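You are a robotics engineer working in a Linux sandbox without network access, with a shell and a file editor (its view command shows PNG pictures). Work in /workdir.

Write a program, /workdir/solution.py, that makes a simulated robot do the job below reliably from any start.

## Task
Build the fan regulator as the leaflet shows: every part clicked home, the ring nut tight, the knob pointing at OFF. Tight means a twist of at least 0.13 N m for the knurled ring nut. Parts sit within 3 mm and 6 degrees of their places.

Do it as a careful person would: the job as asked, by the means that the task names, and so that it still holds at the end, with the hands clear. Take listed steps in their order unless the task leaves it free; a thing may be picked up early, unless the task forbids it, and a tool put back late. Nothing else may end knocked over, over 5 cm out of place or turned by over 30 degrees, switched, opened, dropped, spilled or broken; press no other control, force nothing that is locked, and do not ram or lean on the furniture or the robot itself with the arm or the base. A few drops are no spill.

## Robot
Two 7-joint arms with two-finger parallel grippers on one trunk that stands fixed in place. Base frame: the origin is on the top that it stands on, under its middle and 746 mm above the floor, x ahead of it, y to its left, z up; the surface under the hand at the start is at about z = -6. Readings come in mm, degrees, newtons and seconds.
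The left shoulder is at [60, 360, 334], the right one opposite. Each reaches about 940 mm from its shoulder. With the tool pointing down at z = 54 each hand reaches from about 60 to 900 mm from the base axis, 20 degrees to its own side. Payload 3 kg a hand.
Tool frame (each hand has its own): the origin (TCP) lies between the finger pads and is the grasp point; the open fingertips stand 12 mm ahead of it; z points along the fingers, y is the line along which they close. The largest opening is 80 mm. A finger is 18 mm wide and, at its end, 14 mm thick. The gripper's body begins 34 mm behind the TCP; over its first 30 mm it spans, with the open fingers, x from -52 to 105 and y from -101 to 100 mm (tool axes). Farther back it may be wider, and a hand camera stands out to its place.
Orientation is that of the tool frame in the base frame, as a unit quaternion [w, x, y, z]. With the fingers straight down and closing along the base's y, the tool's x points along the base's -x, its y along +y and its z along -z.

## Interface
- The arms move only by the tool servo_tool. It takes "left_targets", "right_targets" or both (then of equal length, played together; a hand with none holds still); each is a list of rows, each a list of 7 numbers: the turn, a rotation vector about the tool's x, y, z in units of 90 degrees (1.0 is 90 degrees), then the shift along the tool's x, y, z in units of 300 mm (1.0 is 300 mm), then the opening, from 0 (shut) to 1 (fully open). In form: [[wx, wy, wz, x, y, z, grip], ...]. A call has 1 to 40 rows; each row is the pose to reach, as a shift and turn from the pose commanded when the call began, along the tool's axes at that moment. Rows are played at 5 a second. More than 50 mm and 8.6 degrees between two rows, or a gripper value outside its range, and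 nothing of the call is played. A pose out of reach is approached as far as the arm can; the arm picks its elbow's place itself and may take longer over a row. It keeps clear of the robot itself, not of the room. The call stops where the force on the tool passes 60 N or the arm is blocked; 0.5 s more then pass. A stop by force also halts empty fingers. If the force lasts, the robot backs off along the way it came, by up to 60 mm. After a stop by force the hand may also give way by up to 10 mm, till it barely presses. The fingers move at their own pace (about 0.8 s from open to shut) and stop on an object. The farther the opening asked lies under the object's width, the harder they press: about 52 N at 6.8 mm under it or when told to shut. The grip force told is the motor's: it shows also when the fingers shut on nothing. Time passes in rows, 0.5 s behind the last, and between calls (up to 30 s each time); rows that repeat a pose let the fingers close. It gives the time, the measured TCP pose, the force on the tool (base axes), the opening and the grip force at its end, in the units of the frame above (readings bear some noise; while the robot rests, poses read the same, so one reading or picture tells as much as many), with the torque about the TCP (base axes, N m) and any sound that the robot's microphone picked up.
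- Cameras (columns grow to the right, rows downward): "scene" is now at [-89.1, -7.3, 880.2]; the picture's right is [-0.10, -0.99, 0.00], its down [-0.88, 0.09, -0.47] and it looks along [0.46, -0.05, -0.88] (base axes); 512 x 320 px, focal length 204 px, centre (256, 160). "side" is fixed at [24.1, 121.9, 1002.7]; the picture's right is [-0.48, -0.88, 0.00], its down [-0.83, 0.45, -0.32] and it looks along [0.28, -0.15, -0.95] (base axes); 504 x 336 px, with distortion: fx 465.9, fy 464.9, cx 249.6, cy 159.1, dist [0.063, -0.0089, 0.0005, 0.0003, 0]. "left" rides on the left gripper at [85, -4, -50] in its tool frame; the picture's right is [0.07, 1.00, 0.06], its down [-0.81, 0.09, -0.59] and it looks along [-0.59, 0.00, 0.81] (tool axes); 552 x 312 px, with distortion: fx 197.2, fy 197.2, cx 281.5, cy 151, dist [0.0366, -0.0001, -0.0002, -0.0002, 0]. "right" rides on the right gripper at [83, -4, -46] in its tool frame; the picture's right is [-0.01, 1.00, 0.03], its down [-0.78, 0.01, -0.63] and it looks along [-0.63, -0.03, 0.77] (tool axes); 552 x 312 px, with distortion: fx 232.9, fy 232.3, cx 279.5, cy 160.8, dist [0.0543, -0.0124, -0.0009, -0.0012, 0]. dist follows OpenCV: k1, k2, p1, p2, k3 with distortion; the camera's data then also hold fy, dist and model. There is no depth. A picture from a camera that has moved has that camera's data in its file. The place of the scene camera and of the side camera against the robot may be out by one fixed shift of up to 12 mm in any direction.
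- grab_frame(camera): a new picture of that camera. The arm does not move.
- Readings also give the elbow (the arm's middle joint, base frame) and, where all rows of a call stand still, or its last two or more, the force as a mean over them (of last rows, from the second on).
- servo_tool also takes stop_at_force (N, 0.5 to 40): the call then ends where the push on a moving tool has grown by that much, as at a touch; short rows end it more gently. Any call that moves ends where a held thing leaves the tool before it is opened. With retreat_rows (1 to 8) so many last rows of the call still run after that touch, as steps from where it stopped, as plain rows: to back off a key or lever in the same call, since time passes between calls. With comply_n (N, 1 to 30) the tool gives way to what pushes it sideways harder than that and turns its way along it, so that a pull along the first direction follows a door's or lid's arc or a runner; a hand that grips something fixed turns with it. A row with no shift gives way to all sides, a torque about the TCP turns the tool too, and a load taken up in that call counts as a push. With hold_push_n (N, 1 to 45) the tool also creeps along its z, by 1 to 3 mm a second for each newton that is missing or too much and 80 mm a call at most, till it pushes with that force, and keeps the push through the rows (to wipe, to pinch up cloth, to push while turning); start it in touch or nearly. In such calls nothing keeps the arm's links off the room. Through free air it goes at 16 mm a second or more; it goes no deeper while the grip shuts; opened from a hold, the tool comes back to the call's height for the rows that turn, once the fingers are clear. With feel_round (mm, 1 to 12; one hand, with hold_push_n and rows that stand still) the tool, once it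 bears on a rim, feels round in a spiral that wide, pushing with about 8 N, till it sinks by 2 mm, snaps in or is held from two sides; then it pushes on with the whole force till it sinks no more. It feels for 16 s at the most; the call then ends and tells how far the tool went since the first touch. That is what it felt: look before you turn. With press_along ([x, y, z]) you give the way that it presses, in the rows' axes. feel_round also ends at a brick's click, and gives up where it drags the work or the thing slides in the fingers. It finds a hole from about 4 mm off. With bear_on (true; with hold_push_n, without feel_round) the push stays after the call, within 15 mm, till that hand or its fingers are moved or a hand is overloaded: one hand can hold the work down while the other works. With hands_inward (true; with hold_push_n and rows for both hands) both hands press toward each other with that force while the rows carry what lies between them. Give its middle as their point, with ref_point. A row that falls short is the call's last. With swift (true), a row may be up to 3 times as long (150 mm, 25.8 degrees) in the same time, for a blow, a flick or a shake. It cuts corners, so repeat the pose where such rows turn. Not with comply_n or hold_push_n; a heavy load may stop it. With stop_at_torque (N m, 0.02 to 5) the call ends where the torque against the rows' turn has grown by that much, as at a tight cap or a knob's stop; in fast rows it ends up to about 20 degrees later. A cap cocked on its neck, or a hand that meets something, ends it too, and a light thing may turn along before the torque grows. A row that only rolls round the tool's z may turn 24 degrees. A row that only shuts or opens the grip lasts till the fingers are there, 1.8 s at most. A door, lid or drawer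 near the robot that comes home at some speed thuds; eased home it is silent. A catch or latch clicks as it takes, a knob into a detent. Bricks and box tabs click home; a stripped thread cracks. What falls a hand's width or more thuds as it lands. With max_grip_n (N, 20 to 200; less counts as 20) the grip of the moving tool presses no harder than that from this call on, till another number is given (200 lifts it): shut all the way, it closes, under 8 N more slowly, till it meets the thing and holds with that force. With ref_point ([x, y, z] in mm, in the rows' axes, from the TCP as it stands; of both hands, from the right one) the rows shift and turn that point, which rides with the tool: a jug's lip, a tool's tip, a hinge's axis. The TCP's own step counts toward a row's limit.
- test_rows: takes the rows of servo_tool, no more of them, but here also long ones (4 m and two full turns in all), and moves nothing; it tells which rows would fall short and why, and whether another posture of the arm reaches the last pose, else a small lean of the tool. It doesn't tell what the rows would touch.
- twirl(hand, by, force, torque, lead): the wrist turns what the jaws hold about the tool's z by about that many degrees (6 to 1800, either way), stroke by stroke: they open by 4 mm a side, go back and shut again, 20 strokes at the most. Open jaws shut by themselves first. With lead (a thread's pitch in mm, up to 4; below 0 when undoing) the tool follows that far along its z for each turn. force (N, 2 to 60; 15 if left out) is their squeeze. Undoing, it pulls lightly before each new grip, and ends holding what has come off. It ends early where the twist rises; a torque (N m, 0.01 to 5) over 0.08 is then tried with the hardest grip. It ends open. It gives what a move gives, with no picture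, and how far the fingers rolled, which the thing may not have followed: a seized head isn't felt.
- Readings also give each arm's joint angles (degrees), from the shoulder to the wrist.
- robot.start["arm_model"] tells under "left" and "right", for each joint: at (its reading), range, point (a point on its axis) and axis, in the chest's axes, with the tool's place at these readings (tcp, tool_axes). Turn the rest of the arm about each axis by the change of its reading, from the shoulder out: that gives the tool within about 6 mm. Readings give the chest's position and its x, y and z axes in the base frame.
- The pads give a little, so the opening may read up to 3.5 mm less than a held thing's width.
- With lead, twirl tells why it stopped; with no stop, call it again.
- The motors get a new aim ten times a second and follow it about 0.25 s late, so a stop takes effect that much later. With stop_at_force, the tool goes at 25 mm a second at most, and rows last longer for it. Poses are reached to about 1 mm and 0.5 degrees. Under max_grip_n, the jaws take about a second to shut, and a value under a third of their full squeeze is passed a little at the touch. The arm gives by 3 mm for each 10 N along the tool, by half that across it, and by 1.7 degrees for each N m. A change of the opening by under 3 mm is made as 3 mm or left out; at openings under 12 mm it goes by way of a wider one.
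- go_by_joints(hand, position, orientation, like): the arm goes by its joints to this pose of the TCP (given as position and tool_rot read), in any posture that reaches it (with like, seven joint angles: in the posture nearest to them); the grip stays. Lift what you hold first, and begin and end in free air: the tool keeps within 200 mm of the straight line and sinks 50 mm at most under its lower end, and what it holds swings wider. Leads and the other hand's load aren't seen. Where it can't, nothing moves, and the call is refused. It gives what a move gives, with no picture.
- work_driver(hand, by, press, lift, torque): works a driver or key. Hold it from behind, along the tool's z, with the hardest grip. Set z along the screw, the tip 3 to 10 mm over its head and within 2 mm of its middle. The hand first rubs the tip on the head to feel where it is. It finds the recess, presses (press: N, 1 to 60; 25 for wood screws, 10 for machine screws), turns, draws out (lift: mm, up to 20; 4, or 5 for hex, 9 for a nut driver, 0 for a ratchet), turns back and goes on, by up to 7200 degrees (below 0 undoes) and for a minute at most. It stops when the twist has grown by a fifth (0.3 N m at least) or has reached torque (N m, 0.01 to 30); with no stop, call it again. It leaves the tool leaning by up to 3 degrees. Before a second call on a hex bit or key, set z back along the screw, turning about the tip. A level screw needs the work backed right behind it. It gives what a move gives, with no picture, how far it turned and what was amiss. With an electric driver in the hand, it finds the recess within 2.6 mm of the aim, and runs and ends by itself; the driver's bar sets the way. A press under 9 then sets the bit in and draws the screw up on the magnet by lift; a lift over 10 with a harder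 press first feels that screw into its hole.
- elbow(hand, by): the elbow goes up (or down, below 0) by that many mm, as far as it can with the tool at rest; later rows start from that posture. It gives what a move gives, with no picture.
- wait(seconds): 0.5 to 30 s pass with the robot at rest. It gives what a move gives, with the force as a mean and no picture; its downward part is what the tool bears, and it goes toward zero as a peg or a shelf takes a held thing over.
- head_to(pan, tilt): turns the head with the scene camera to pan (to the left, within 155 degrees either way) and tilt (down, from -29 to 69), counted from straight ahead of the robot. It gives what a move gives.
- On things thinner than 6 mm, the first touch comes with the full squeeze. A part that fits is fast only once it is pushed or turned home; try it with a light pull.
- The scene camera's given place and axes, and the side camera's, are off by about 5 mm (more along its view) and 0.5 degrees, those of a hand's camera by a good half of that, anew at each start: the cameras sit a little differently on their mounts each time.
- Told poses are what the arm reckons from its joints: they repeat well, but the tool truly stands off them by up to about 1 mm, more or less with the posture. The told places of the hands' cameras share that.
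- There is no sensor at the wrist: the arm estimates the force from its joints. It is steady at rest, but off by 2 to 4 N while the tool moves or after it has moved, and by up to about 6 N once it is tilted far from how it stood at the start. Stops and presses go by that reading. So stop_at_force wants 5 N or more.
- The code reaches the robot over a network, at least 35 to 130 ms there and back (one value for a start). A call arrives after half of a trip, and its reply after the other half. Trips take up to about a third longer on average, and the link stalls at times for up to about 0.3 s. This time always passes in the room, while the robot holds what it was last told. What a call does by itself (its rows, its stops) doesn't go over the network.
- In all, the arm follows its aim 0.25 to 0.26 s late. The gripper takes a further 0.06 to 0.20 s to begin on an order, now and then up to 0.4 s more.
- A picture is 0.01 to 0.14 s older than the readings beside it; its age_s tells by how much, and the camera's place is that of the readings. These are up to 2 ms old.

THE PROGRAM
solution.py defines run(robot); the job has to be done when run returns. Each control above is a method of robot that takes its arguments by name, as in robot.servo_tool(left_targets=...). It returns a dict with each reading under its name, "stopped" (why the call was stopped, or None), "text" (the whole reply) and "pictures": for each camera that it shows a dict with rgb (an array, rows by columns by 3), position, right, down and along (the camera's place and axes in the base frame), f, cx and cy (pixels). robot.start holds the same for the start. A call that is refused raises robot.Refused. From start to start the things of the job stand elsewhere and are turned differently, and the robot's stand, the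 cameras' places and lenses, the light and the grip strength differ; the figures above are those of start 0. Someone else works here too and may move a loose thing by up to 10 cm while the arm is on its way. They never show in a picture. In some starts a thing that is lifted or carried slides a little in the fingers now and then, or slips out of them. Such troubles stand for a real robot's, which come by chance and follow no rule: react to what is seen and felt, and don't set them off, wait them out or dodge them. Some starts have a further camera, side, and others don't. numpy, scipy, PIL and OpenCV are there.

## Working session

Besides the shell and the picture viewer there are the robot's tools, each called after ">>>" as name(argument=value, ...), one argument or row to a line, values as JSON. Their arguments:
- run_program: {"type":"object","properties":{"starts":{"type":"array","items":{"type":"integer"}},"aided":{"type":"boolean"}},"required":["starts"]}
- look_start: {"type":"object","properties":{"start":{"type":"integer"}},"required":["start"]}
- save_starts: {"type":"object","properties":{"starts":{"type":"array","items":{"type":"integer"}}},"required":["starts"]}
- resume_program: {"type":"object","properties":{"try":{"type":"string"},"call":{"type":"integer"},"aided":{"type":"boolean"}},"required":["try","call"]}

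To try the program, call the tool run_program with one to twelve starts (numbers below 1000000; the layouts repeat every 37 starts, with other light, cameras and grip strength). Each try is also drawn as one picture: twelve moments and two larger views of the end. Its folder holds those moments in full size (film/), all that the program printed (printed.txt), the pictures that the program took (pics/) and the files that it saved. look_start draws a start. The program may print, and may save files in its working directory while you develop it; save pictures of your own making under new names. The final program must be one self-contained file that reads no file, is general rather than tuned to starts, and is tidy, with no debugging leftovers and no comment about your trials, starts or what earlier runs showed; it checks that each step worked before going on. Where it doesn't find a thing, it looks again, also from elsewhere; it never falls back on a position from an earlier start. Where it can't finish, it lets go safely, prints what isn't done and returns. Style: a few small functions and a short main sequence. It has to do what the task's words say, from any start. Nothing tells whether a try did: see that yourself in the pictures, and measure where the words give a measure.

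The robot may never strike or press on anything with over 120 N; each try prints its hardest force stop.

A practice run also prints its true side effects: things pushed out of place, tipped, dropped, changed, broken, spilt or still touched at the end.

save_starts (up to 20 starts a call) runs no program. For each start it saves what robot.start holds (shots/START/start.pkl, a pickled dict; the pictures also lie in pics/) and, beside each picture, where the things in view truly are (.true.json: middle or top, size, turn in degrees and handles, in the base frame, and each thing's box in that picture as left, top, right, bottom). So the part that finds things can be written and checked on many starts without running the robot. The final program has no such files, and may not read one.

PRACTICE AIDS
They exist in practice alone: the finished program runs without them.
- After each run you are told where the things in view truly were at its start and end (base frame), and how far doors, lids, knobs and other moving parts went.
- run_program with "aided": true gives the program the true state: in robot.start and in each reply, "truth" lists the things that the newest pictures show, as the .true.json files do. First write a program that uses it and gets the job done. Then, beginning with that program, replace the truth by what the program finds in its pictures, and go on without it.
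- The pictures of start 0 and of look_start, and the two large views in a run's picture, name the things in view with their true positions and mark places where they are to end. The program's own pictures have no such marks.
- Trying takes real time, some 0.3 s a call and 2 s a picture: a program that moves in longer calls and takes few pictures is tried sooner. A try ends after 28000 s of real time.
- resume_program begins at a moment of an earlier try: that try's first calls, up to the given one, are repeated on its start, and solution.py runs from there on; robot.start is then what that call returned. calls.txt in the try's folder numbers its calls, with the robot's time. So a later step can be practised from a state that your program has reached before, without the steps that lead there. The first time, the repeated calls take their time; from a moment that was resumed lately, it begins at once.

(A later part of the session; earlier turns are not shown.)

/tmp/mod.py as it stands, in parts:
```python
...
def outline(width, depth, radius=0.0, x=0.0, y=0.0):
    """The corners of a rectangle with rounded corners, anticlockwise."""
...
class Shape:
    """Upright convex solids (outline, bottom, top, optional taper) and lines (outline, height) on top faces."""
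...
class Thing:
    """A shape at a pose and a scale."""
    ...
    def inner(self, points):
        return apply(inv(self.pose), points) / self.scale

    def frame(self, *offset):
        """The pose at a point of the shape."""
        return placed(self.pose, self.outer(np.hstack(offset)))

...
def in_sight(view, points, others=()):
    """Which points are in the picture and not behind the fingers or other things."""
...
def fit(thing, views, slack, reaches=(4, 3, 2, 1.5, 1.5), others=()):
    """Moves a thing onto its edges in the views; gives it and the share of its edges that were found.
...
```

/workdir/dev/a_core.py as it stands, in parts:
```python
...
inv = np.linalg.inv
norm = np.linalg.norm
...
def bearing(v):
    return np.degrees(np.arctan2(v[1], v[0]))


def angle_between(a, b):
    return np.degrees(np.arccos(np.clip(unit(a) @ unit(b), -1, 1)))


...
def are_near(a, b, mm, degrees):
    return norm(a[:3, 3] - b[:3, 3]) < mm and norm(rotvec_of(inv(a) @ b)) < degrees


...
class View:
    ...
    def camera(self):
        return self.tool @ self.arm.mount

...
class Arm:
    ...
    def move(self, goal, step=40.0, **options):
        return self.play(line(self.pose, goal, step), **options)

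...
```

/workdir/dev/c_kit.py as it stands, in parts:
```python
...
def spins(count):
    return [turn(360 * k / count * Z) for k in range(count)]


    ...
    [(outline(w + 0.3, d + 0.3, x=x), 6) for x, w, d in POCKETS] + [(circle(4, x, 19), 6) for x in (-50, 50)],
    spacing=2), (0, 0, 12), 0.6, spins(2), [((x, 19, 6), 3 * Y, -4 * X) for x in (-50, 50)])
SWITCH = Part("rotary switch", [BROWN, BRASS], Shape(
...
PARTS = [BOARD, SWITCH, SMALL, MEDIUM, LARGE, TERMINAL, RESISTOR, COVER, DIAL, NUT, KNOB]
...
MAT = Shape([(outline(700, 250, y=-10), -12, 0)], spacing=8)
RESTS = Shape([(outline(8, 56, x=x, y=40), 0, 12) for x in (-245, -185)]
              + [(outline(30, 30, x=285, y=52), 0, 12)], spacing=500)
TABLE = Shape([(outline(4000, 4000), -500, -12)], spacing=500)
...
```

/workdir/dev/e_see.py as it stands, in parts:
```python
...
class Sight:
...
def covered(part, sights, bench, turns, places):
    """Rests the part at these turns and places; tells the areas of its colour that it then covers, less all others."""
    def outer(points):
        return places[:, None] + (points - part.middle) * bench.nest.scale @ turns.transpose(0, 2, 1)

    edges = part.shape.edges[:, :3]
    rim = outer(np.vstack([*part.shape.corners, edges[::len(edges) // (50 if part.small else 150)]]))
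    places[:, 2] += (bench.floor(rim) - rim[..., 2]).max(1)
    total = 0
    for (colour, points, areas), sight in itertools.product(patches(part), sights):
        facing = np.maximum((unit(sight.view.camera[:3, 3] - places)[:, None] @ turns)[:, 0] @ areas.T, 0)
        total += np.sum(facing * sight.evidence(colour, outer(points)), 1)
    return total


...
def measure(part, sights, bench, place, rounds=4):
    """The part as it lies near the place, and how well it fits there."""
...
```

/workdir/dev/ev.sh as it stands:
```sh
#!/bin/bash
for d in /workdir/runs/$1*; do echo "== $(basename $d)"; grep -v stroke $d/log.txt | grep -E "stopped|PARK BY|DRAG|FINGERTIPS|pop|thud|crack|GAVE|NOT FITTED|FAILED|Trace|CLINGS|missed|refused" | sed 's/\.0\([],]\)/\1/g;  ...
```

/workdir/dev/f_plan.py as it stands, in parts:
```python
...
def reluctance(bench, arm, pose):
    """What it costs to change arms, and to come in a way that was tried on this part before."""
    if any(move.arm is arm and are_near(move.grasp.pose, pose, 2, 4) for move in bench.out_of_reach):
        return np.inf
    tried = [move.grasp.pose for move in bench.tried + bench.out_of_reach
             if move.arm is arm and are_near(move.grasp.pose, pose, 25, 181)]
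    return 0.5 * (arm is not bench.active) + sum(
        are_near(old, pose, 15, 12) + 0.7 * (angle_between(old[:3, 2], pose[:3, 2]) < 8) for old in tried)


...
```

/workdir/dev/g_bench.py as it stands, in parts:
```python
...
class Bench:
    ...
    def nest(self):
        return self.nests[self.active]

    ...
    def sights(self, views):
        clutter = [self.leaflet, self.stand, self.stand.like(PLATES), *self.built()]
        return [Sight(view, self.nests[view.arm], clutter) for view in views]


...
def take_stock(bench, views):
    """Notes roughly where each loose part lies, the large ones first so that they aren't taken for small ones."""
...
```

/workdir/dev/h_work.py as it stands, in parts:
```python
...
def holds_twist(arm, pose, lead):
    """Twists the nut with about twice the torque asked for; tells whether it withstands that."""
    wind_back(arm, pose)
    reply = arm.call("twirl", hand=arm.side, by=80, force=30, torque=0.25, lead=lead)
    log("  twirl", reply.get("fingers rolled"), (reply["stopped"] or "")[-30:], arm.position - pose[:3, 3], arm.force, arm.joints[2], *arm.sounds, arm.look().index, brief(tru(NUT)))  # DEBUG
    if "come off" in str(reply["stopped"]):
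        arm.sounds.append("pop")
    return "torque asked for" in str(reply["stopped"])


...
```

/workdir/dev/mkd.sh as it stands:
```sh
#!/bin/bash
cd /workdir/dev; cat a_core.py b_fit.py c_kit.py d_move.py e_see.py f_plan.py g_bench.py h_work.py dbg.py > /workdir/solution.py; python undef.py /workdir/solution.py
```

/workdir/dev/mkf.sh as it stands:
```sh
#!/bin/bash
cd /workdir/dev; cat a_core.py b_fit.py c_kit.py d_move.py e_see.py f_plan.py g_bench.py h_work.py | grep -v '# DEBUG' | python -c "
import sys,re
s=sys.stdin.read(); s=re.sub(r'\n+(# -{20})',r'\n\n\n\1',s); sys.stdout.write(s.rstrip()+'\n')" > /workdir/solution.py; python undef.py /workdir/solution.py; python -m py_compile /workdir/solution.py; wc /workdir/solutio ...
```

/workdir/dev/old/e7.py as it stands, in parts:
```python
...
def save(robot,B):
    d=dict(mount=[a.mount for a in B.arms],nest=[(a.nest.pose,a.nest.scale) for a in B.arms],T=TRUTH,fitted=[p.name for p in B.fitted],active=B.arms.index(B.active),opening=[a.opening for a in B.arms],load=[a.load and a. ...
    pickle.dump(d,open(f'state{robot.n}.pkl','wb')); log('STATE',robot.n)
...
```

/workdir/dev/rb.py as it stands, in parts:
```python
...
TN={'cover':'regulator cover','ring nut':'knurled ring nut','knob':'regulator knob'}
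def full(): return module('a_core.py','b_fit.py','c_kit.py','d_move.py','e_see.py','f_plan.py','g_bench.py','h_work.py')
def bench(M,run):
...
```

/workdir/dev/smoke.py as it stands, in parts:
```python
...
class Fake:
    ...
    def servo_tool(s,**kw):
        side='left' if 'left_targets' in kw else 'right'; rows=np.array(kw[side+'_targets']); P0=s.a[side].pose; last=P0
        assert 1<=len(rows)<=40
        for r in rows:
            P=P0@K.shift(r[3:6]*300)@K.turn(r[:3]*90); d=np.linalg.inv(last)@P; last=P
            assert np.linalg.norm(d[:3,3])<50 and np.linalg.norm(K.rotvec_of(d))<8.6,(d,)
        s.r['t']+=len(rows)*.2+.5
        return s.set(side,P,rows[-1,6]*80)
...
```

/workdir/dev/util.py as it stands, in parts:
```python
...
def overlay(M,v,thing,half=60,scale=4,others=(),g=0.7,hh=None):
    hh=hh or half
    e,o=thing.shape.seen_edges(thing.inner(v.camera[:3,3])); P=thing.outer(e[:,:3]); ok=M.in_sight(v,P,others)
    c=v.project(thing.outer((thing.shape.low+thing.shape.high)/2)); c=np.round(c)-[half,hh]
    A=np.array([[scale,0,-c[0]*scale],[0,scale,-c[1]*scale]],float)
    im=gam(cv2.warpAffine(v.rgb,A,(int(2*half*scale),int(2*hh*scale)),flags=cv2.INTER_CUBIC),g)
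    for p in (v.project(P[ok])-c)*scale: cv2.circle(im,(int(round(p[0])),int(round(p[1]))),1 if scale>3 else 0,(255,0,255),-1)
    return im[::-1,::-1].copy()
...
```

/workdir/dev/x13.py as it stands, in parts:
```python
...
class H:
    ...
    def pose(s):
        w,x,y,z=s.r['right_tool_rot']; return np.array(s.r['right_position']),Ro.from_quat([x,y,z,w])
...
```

View /tmp/m.png

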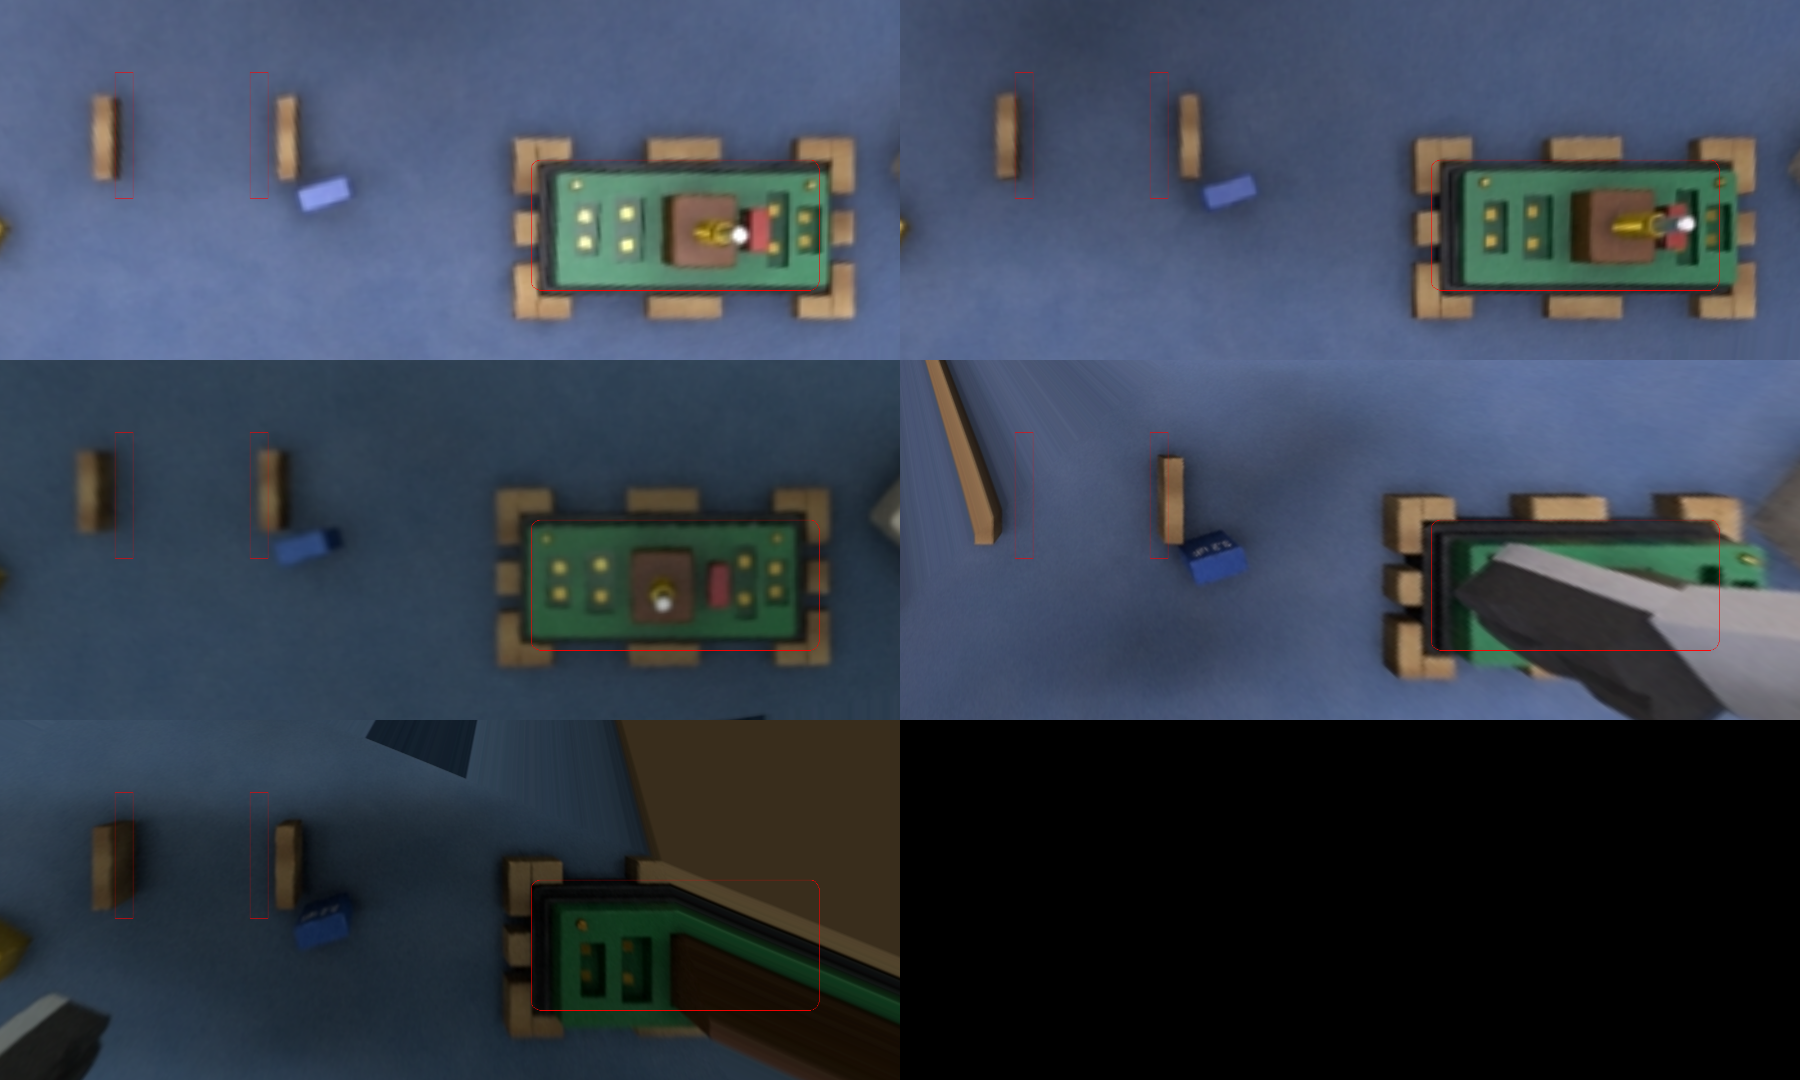

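```bash
cd /workdir/dev; export OMP_NUM_THREADS=1; cat > r1.py <<'E'
from rb import *
from PIL import Image
M=full(); out=[]
for run in sorted(os.path.basename(d) for d in glob.glob('/workdir/runs/073_*'))[:10]:
    V,survey,B=bench(M,run)
    late=[v for v in V if v.tag not in('','circuit board')]
    res=[]; ims=[]
    for (x,y,w,d,h,vs) in [(-255,40,8,36,12,late),(-175,40,8,36,12,late),(285,52,30,30,12,[v for v in V if v.tag in('ring nut','knob')])]:
        a=max(B.arms,key=lambda a:sum(v.arm is a and M.in_sight(v,B.nests[a].outer([[x,y,h]]))[0] for v in vs)); N=B.nests[a]
        vv=[v for v in vs if v.arm is a and M.in_sight(v,N.outer([[x,y,h]]))[0]]
        vv=sorted(vv,key=lambda v:np.linalg.norm(v.camera[:3,3]-N.outer([x,y,h])))[:10]
        if not vv: ims+= [np.zeros((180,180,3),np.uint8)]*3; continue
        S=M.Shape([(M.outline(w,d),0,h)])
        t,q=M.fit(M.Thing(S,N.frame(x,y,0),N.scale),vv,[8,8,3,0,0,10],(10,6,3,2,1.5))
        res.append((N.inner(t.position).round(1).tolist(),round(M.bearing((M.inv(N.pose)@t.pose)[:3,0])),round(q,2)))
        ims+=[overlay(M,v,t,30,3) for v in (vv*3)[:3]]
    print(run,round(N.scale,3),*res); out.append(np.hstack(ims))
Image.fromarray(np.vstack(out[:7])).save('/tmp/m.png')
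E
python3 r1.py
```

```text
073_start2026 0.963 ([-255.4, 39.9, -0.1], 1, np.float64(0.6)) ([-175.0, 39.9, -0.0], -1, np.float64(0.54)) ([283.1, 48.1, -0.6], 0, np.float64(0.5))
073_start2027 0.971 ([-255.7, 40.2, -0.6], 0, np.float64(0.82)) ([-175.5, 40.2, -0.6], 0, np.float64(0.8)) ([284.5, 48.2, -1.1], 1, np.float64(0.43))
073_start2028 0.941 ([-254.9, 40.5, 0.1], 0, np.float64(0.82)) ([-175.1, 40.5, -0.2], 0, np.float64(0.82)) ([284.2, 48.4, -0.9], 1, np.float64(0.47))
073_start2029 0.969 ([-255.1, 40.4, -0.4], 0, np.float64(0.77)) ([-175.1, 40.3, -0.5], 0, np.float64(0.76)) ([282.7, 47.7, 0.3], 0, np.float64(0.5))
073_start2030 0.963 ([-255.6, 40.3, -0.7], 0, np.float64(0.77)) ([-175.2, 40.4, -0.7], 0, np.float64(0.75)) ([283.8, 48.4, -0.8], 0, np.float64(0.46))
073_start2031 0.94 ([-255.4, 39.8, -0.8], 0, np.float64(0.85)) ([-175.1, 40.2, -0.7], 0, np.float64(0.8)) ([280.1, 50.7, 2.0], -2, np.float64(0.71))
073_start2032 0.928 ([-256.9, 39.8, -0.8], 0, np.float64(0.79)) ([-176.2, 39.9, -0.8], 0, np.float64(0.74)) ([284.3, 47.9, -0.4], 1, np.float64(0.47))
073_start2033 0.977 ([-255.5, 40.4, -0.5], 0, np.float64(0.8)) ([-175.2, 40.2, -0.2], 0, np.float64(0.83)) ([283.7, 48.0, -0.4], 0, np.float64(0.54))
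073_start2034 0.979 ([-255.6, 40.1, -0.4], 0, np.float64(0.75)) ([-175.4, 40.1, -0.5], 0, np.float64(0.82)) ([283.7, 48.4, -0.8], 0, np.float64(0.51))
073_start2035 0.923 ([-255.9, 40.4, -0.7], 0, np.float64(0.81)) ([-175.7, 40.1, -0.9], 0, np.float64(0.76))
```

View /tmp/m.png

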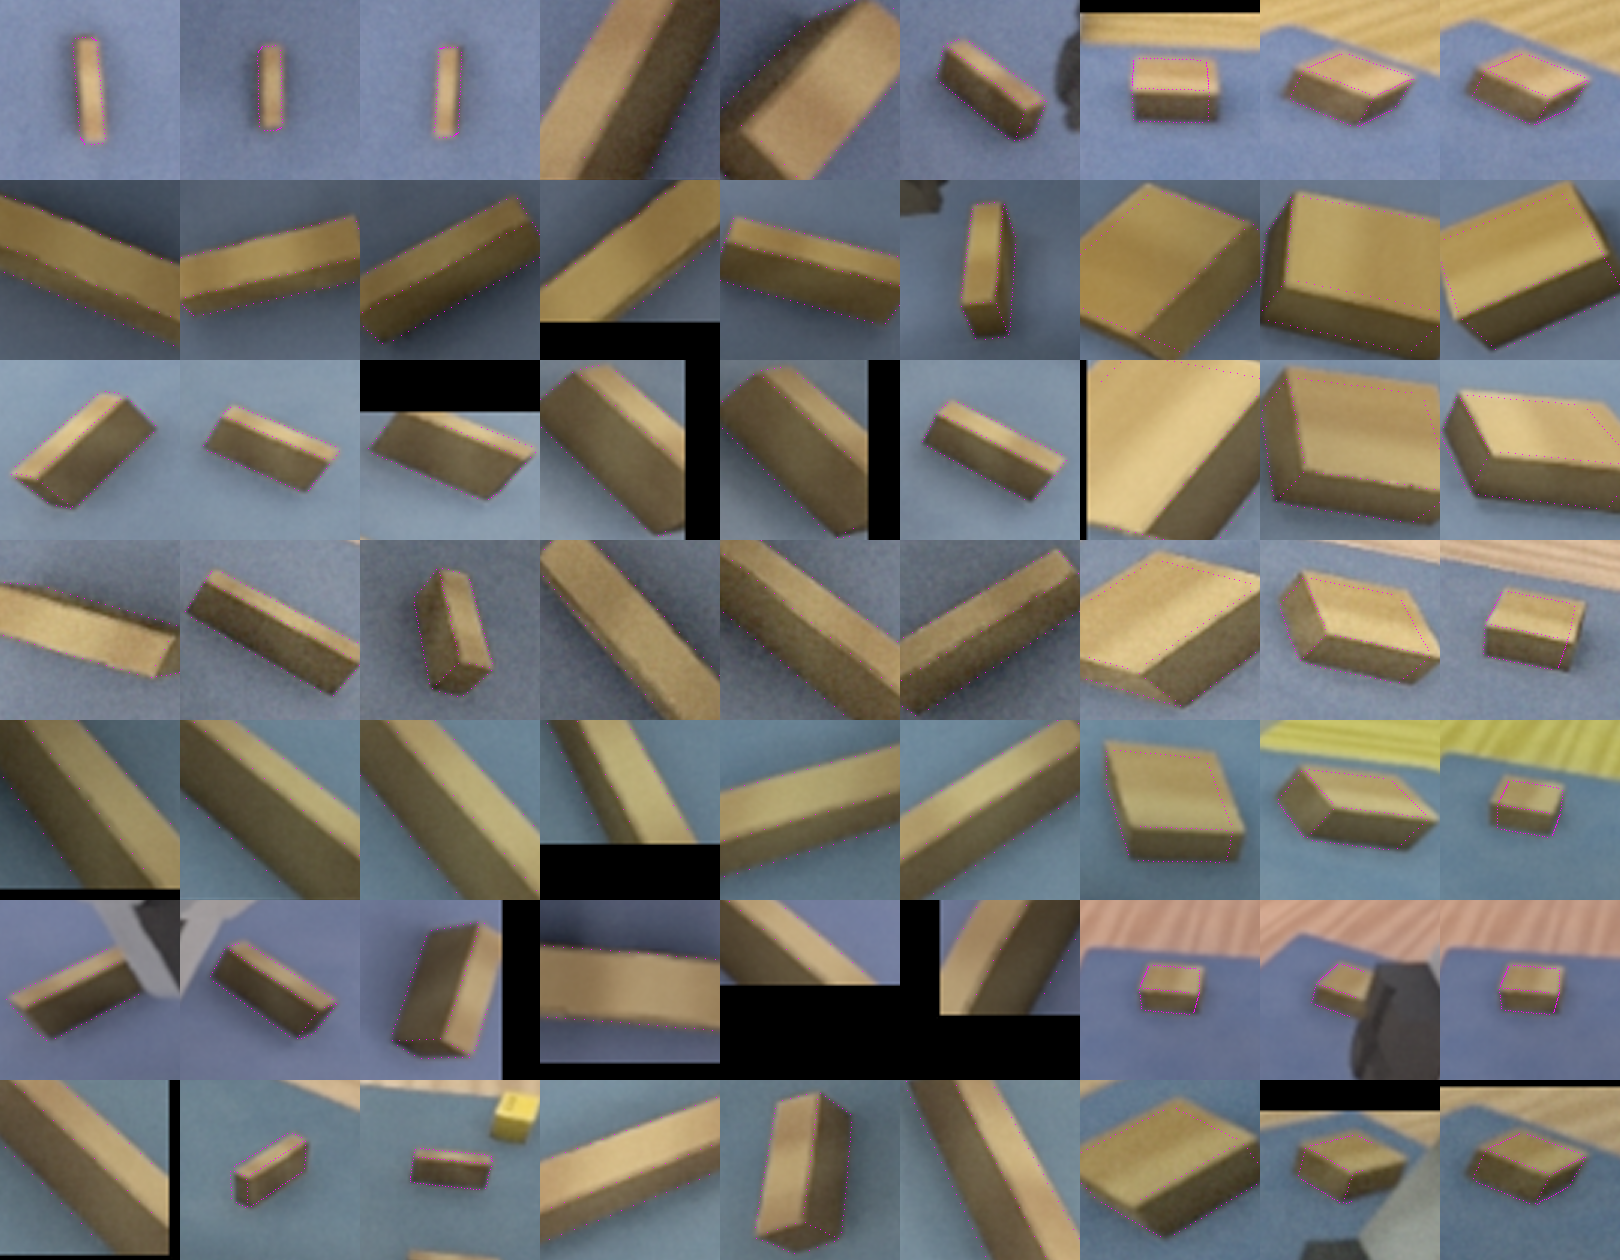

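```bash
cd /workdir/dev; export OMP_NUM_THREADS=1; ./mkd.sh; sed -e "s/\[(-255,40,8,36,12,late),(-175,40,8,36,12,late),(285,52,30,30,12,\(.*\))\]:/[(282,50,k,k,12,\1) for k in (33,34,36)]:/" r1.py > r2.py; python3 r2.py | sed 's/np.float64//g'
```

```text
unused __getattr__
unused os
073_start2026 0.963 ([285.3, 50.8, -1.4], 0, (0.75)) ([285.0, 50.7, -1.4], 1, (0.8)) ([285.8, 51.4, -1.7], 1, (0.58))
073_start2027 0.971 ([285.6, 49.9, -0.8], 1, (0.68)) ([285.8, 50.0, -0.8], 0, (0.81)) ([286.8, 51.1, -0.9], 0, (0.53))
073_start2028 0.941 ([285.5, 49.8, -0.4], 0, (0.68)) ([285.6, 50.1, -0.3], 0, (0.77)) ([284.6, 51.0, -0.2], 0, (0.53))
073_start2029 0.969 ([284.5, 49.7, 0.2], 0, (0.73)) ([284.8, 49.9, 0.1], 0, (0.78)) ([285.9, 50.8, -0.1], 0, (0.6))
073_start2030 0.963 ([285.8, 50.4, -0.9], 0, (0.74)) ([286.0, 50.6, -1.0], 0, (0.83)) ([287.3, 51.5, -1.5], 0, (0.59))
073_start2031 0.94 ([284.5, 50.4, 0.3], 0, (0.89)) ([287.9, 50.9, -1.3], 1, (0.9)) ([292.7, 51.2, -3.3], 2, (0.81))
073_start2032 0.928 ([286.3, 50.1, -0.8], 1, (0.76)) ([286.3, 50.1, -0.8], 1, (0.81)) ([287.9, 51.0, -1.4], 1, (0.61))
073_start2033 0.977 ([285.6, 50.0, -0.6], 0, (0.79)) ([286.0, 50.2, -0.7], 0, (0.86)) ([287.3, 51.3, -1.1], 0, (0.67))
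073_start2034 0.978 ([285.2, 50.0, -0.7], 0, (0.79)) ([285.4, 50.1, -0.6], 0, (0.87)) ([286.8, 51.2, -1.0], 0, (0.59))
073_start2035 0.923
```

>>> run_program(
  starts=[3021],
)

```text
start 3021: the program ran to its end; ended at 1648 s after 988 calls; force stops 0; side effects: none; picture: runs/077_start3021/film.png
truly, at the start (base frame, mm): dial plate middle [331.0, -269.0, 17.0], turned -14.0 degrees; circuit board middle [417.0, 198.0, 18.0], turned -92.0 degrees; rotary switch middle [348.0, 334.0, 16.0], turned 73.0 degrees; large capacitor middle [298.0, 248.0, 9.0], turned 140.0 degrees; medium capacitor middle [469.0, 29.0, -3.0], turned -45.0 degrees; small capacitor middle [450.0, 83.0, 7.0], turned -14.0 degrees; ceramic resistor middle [182.0, -47.0, 2.0], turned -152.0 degrees; terminal block middle [410.0, -361.0, -3.0], turned -100.0 degrees; regulator cover middle [362.0, -142.0, 20.0], turned -19.0 degrees; knurled ring nut middle [185.0, -222.0, 7.0], turned -157.0 degrees; regulator knob middle [217.0, -137.0, 12.0], turned 21.0 degrees; fan regulator leaflet middle [592.0, -33.0, 125.0], turned -99.0 degrees; regulator base middle [338.0, 10.0, 13.0], turned -101.0 degrees; regulator kit board middle [329.0, 12.0, 4.0], turned -101.0 degrees
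truly, at the end (base frame, mm): dial plate middle [338.0, 9.0, 43.0], turned -101.0 degrees; circuit board middle [338.0, 9.0, 18.0], turned -101.0 degrees; rotary switch middle [338.0, 9.0, 41.0], turned 79.0 degrees; large capacitor middle [343.0, 35.0, 26.0], turned 79.0 degrees; medium capacitor middle [346.0, 51.0, 25.0], turned 79.0 degrees; small capacitor middle [334.0, -13.0, 24.0], turned -101.0 degrees; ceramic resistor middle [332.0, -24.0, 25.0], turned -100.0 degrees; terminal block middle [329.0, -37.0, 25.0], turned 79.0 degrees; regulator cover middle [338.0, 9.0, 28.0], turned -101.0 degrees; knurled ring nut middle [338.0, 9.0, 48.0], turned -115.0 degrees; regulator knob middle [338.0, 9.0, 62.0], turned -100.0 degrees
Looking again: the hand holds 0 mm instead of 28 mm.
```

```bash
cd /workdir/dev; ./ev.sh 077; grep -h "come off" ../runs/0[5-7]*/spy.txt | cut -c1-400 | sed 's/  */ /g' | tail -12; grep -h twirl ../runs/07[0-37]*/spy.txt | sed 's/.*\] //' | sed "s/{'fingers rolled': [0-9.]*//; s/about [0-9.]*//" | sort | uniq -c; cat > x15.py <<'E'
import numpy as np
def run(robot):
    r=robot.start; side='left'
    def show(k,r): print(k,round(r['t']),r[side+'_position'],r[side+'_contact_force'],r[side+'_width'],np.round(r[side+'_joint angles']).tolist(),r.get('fingers rolled'),r.get('heard'),(r.get('stopped') or '')[:90])
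    show('s',r); print(r['text'][-400:])
    show('open',robot.servo_tool(left_targets=[[0,0,0,0,0,0,31.6/80]],max_grip_n=200))
E
cp x15.py ../solution.py
```

```text
== 077_start3021
 FAILED the hand holds 0 mm instead of 28 mm t1506 call 883
879 t1425 twirl l {'by': 300, 'force': 30, 'torque': 0.25, 'lead': np.float64(1.4553123641418924)} [351.9, 36.5, 69.9] [-0.6, -0.7, -2.0] [-0.12, -0.12, 0.15] 20.1 27.9 [15, 17, 28, 148, -25, 19, -112] it has come off its thread and is still held {'heard': 'pop', 'fingers rolled': 11.0, 'strokes': 1}
794 t1518 twirl l {'by': 300, 'force': 30, 'torque': 0.25, 'lead': np.float64(1.4031820262085608)} [364.2, -13.3, 58.0] [0.1, -1.4, 0.9] [0.06, -0.1, 0.11] 19.7 30.5 [-5, 34, 50, 136, -54, 32, -194] it has come off its thread and is still held {'heard': 'pop', 'fingers rolled': 290.0, 'strokes': 3}
     31  , 'strokes': 2}
      2  {'stops so far': 1, 'fingers rolled': 80.0, 'strokes': 2}
     63 the twist at the wrist rose to the torque asked for , 'strokes': 2}
      1 the twist at the wrist rose to the torque asked for , 'strokes': 3}
      2 the twist at the wrist rose to the torque asked for {'stops so far': '1, the hardest at 60 N', 'fingers rolled': 2.0, 'strokes': 2}
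      2 the twist at the wrist rose to the torque asked for {'stops so far': '1, the hardest at 60 N', 'fingers rolled': 22.0, 'strokes': 2}
      2 the twist at the wrist rose to the torque asked for {'stops so far': 1, 'fingers rolled': 2.0, 'strokes': 2}
      2 the twist at the wrist rose to the torque asked for {'stops so far': 1, 'fingers rolled': 9.0, 'strokes': 2}
```

>>> resume_program(
  try="076_start3021",
  call=900,
)

```text
start 3021: the program ran to its end; ended at 1544 s after 1 calls; force stops 0; side effects: fr dial is still touched; picture: runs/078_start3021/film.png
truly, at the start (base frame, mm): dial plate middle [331.0, -269.0, 17.0], turned -14.0 degrees; circuit board middle [417.0, 198.0, 18.0], turned -92.0 degrees; rotary switch middle [348.0, 334.0, 16.0], turned 73.0 degrees; large capacitor middle [298.0, 248.0, 9.0], turned 140.0 degrees; medium capacitor middle [469.0, 29.0, -3.0], turned -45.0 degrees; small capacitor middle [450.0, 83.0, 7.0], turned -14.0 degrees; ceramic resistor middle [182.0, -47.0, 2.0], turned -152.0 degrees; terminal block middle [410.0, -361.0, -3.0], turned -100.0 degrees; regulator cover middle [362.0, -142.0, 20.0], turned -19.0 degrees; knurled ring nut middle [185.0, -222.0, 7.0], turned -157.0 degrees; regulator knob middle [217.0, -137.0, 12.0], turned 21.0 degrees; fan regulator leaflet middle [592.0, -33.0, 125.0], turned -99.0 degrees; regulator base middle [338.0, 10.0, 13.0], turned -101.0 degrees; regulator kit board middle [329.0, 12.0, 4.0], turned -101.0 degrees
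truly, at the end (base frame, mm): dial plate middle [338.0, 11.0, 43.0], turned -103.0 degrees; circuit board middle [339.0, 10.0, 18.0], turned -102.0 degrees; rotary switch middle [339.0, 10.0, 41.0], turned 77.0 degrees; large capacitor middle [344.0, 35.0, 26.0], turned 78.0 degrees; medium capacitor middle [348.0, 52.0, 25.0], turned 77.0 degrees; small capacitor middle [334.0, -12.0, 24.0], turned -103.0 degrees; ceramic resistor middle [331.0, -23.0, 25.0], turned -102.0 degrees; terminal block middle [329.0, -36.0, 25.0], turned 78.0 degrees; regulator cover middle [339.0, 10.0, 28.0], turned -102.0 degrees; knurled ring nut middle [339.0, 10.0, 50.0], turned -46.0 degrees; regulator knob middle [217.0, -137.0, 12.0], turned 21.0 degrees; regulator base middle [339.0, 10.0, 13.0], turned -102.0 degrees; regulator kit board middle [329.0, 12.0, 4.0], turned -101.0 degrees; fan regulator leaflet middle [592.0, -33.0, 125.0], turned -99.0 degrees
s 1544 [338.2, 10.3, 56.9] [0.3, -1.2, -0.8] 21.1 [4.0, 25.0, 40.0, 144.0, -44.0, 23.0, -93.0] 80.0 pop it has come off its thread and is still held
]
right_moment: [-0.33, 0.01, 0.22]
right_width: 79.7
right_grip_force: 0.0
right_joint angles: [13.4, -2.1, -3.2, 48.0, -0.3, 134.0, 10.3]
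right_elbow: [129.9, -348.1, 653.0]
chest position: [-0.1, 0.1, 334.1]
chest axes: [[1.0, 0.0, 0.0], [0.0, 1.0, 0.0], [0.0, 0.0, 1.0]]
head pan, tilt: [13.0, 58.5]
heard: pop
fingers rolled: 80.0
strokes: 2
stopped: it has come off its thread and is still held
open 1544 [338.1, 10.3, 56.9] [0.1, -1.1, -0.7] 32.1 [4.0, 25.0, 40.0, 144.0, -44.0, 23.0, -93.0] None snap
```

```bash
cd /workdir/dev; export OMP_NUM_THREADS=1; cat > r3.py <<'E'
from rb import *
import multiprocessing as mp
M=full()
M.log=lambda *a:None; M.versus=lambda *a:''; M.TAG=['']; M.tru=lambda p:None; M.brief=lambda t:''
def job(run):
    V,survey,B=bench(M,run); out=[run[4:]]
    M.take_stock(B,survey); stock=dict(B.loose)
    for part in (M.BOARD,M.DIAL,M.COVER):
        vs=[v for v in V if v.tag==part.name][:3]; B.active=vs[-1].arm
        B.fitted=M.PARTS[:M.PARTS.index(part)]; B.loose={p:t for p,t in stock.items() if p not in B.fitted}
        if part not in stock: out.append('MISSING'); continue
        t,q=M.measure(part,B.sights(vs),B,stock[part].outer(part.middle))
        out.append('%s %s yaw %4.0f tilt %.0f q%.2f d%.1f|'%(part.name[:4],B.nest.inner(t.position).round(1),M.bearing(t.pose[:3,0]),M.angle_between(t.pose[:3,2],M.Z),q,np.linalg.norm(t.position-stock[part].position)))
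    return ' '.join(out)+' n%d'%len(stock)
runs=sorted(os.path.basename(d) for d in glob.glob('/workdir/runs/07[123]_*'))
with mp.Pool(2) as p:
    for s in p.imap(job,runs): print(' '.join(s.split()),flush=True)
E
time python3 r3.py > /tmp/before.txt 2>&1; python3 - <<'E'
def sub(f,a,b):
    s=open(f).read(); assert s.count(a)==1,(f,a,s.count(a)); open(f,'w').write(s.replace(a,b))
sub('c_kit.py','''RESTS = Shape([(outline(8, 56, x=x, y=40), 0, 12) for x in (-245, -185)]
              + [(outline(30, 30, x=285, y=52), 0, 12)], spacing=500)''','''RESTS = Shape([(outline(8, 36, x=x, y=40), 0, 12) for x in (-255, -175)]
              + [(outline(34, 34, x=285, y=50), 0, 12)], spacing=500)''')
sub('e_see.py','''    edges = part.shape.edges[:, :3]
''','''    edges = part.shape.edges[:, :3] * [1, 1, part.small]  # A large part may bear on the middle of its underside.
''')
sub('h_work.py','''    if "come off" in str(reply["stopped"]):
        arm.sounds.append("pop")
''','')
sub('f_plan.py','''    return 0.5 * (arm is not bench.active) + sum(
''','''    same_grips = sum(are_near(move.grasp.pose @ spin, pose, 8, 12) for move in bench.tried for spin in spins(2))
    return 0.5 * (arm is not bench.active) + same_grips + sum(
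''')
E
time python3 r3.py > /tmp/after.txt 2>&1; paste -d'\n' /tmp/before.txt /tmp/after.txt | cut -c1-200
```

```text
Still running in the background as job /tmp/bash_jobs.1000/bfef9b2458fa (pid 24218).
real	7m53.983s
user	15m3.522s
sys	0m6.361s
```

```bash
cd /workdir/dev; python3 - <<'E'
import re,numpy as np
A=open('/tmp/before.txt').read().strip().split('\n'); B=open('/tmp/after.txt').read().strip().split('\n')
print(len(A),len(B)); print(A[0]); print(B[0]); zs=[]
for a,b in zip(A,B):
    x,y=(np.array(list(map(float,re.findall(r'-?\d+\.?\d*',s)))) for s in (a,b))
    if len(x)!=len(y): print(a);print(b); continue
    zs.append((x[3],y[3],x[7],y[7],x[10],y[10],x[14],y[14]))
    d=abs(x-y); d[[7,14,21]]=0
    if d.max()>1.01 or 'MISS' in b or x[-1]!=y[-1]: print(a);print(b)
zs=np.array(zs); print(zs.mean(0).round(2),zs.std(0).round(2),zs.min(0),zs.max(0))
E
```

```text
36 36
start2004 circ [-218.8 45.8 11.6] yaw -73 tilt 0 q0.75 d1.7| dial [291.6 50.3 11.6] yaw -165 tilt 0 q0.59 d1.1| cove [130.5 52.7 -0. ] yaw 4 tilt 0 q0.75 d1.1| n11
start2004 circ [-218.8 45.8 11.6] yaw -73 tilt 0 q0.75 d1.7| dial [291.5 50.3 11.6] yaw -165 tilt 0 q0.59 d1.1| cove [130.5 52.7 -0. ] yaw 4 tilt 0 q0.75 d1.1| n11
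start2013 circ [-219.4 34.8 11.6] yaw -88 tilt 0 q0.49 d1.0| dial [283.2 48.1 11.1] yaw 4 tilt 0 q0.67 d1.1| cove [161.2 6.9 -0.1] yaw 38 tilt 0 q0.67 d0.6| n11
start2013 circ [-219.8 36.1 12.5] yaw -88 tilt 0 q0.51 d1.5| dial [283.2 48.1 11.1] yaw 4 tilt 0 q0.67 d1.1| cove [161.2 6.9 -0.1] yaw 38 tilt 0 q0.67 d0.6| n11
[11.65 11.68  0.86  0.79 11.29 11.29  0.78  0.78] [0.2  0.24 1.2  0.73 0.21 0.21 0.67 0.67] [11.2 11.2  0.1  0.1 10.9 10.9  0.1  0.1] [12.2 12.5  7.5  4.2 11.7 11.7  4.2  4.2]
```

```bash
cd /workdir/dev; python3 - <<'E'
def sub(f,a,b):
    s=open(f).read(); assert s.count(a)==1,(f,a,s.count(a)); open(f,'w').write(s.replace(a,b))
sub('c_kit.py','(0, 0, 12), 0.6, spins(2)','(0, 0, 12), 0.9, spins(2)')
E
./mkf.sh; awk 'length>120' ../solution.py; python3 /tmp/unused.py ../solution.py
```

```text
 1747 10711 84026 /workdir/solution.py
long fit 32
```

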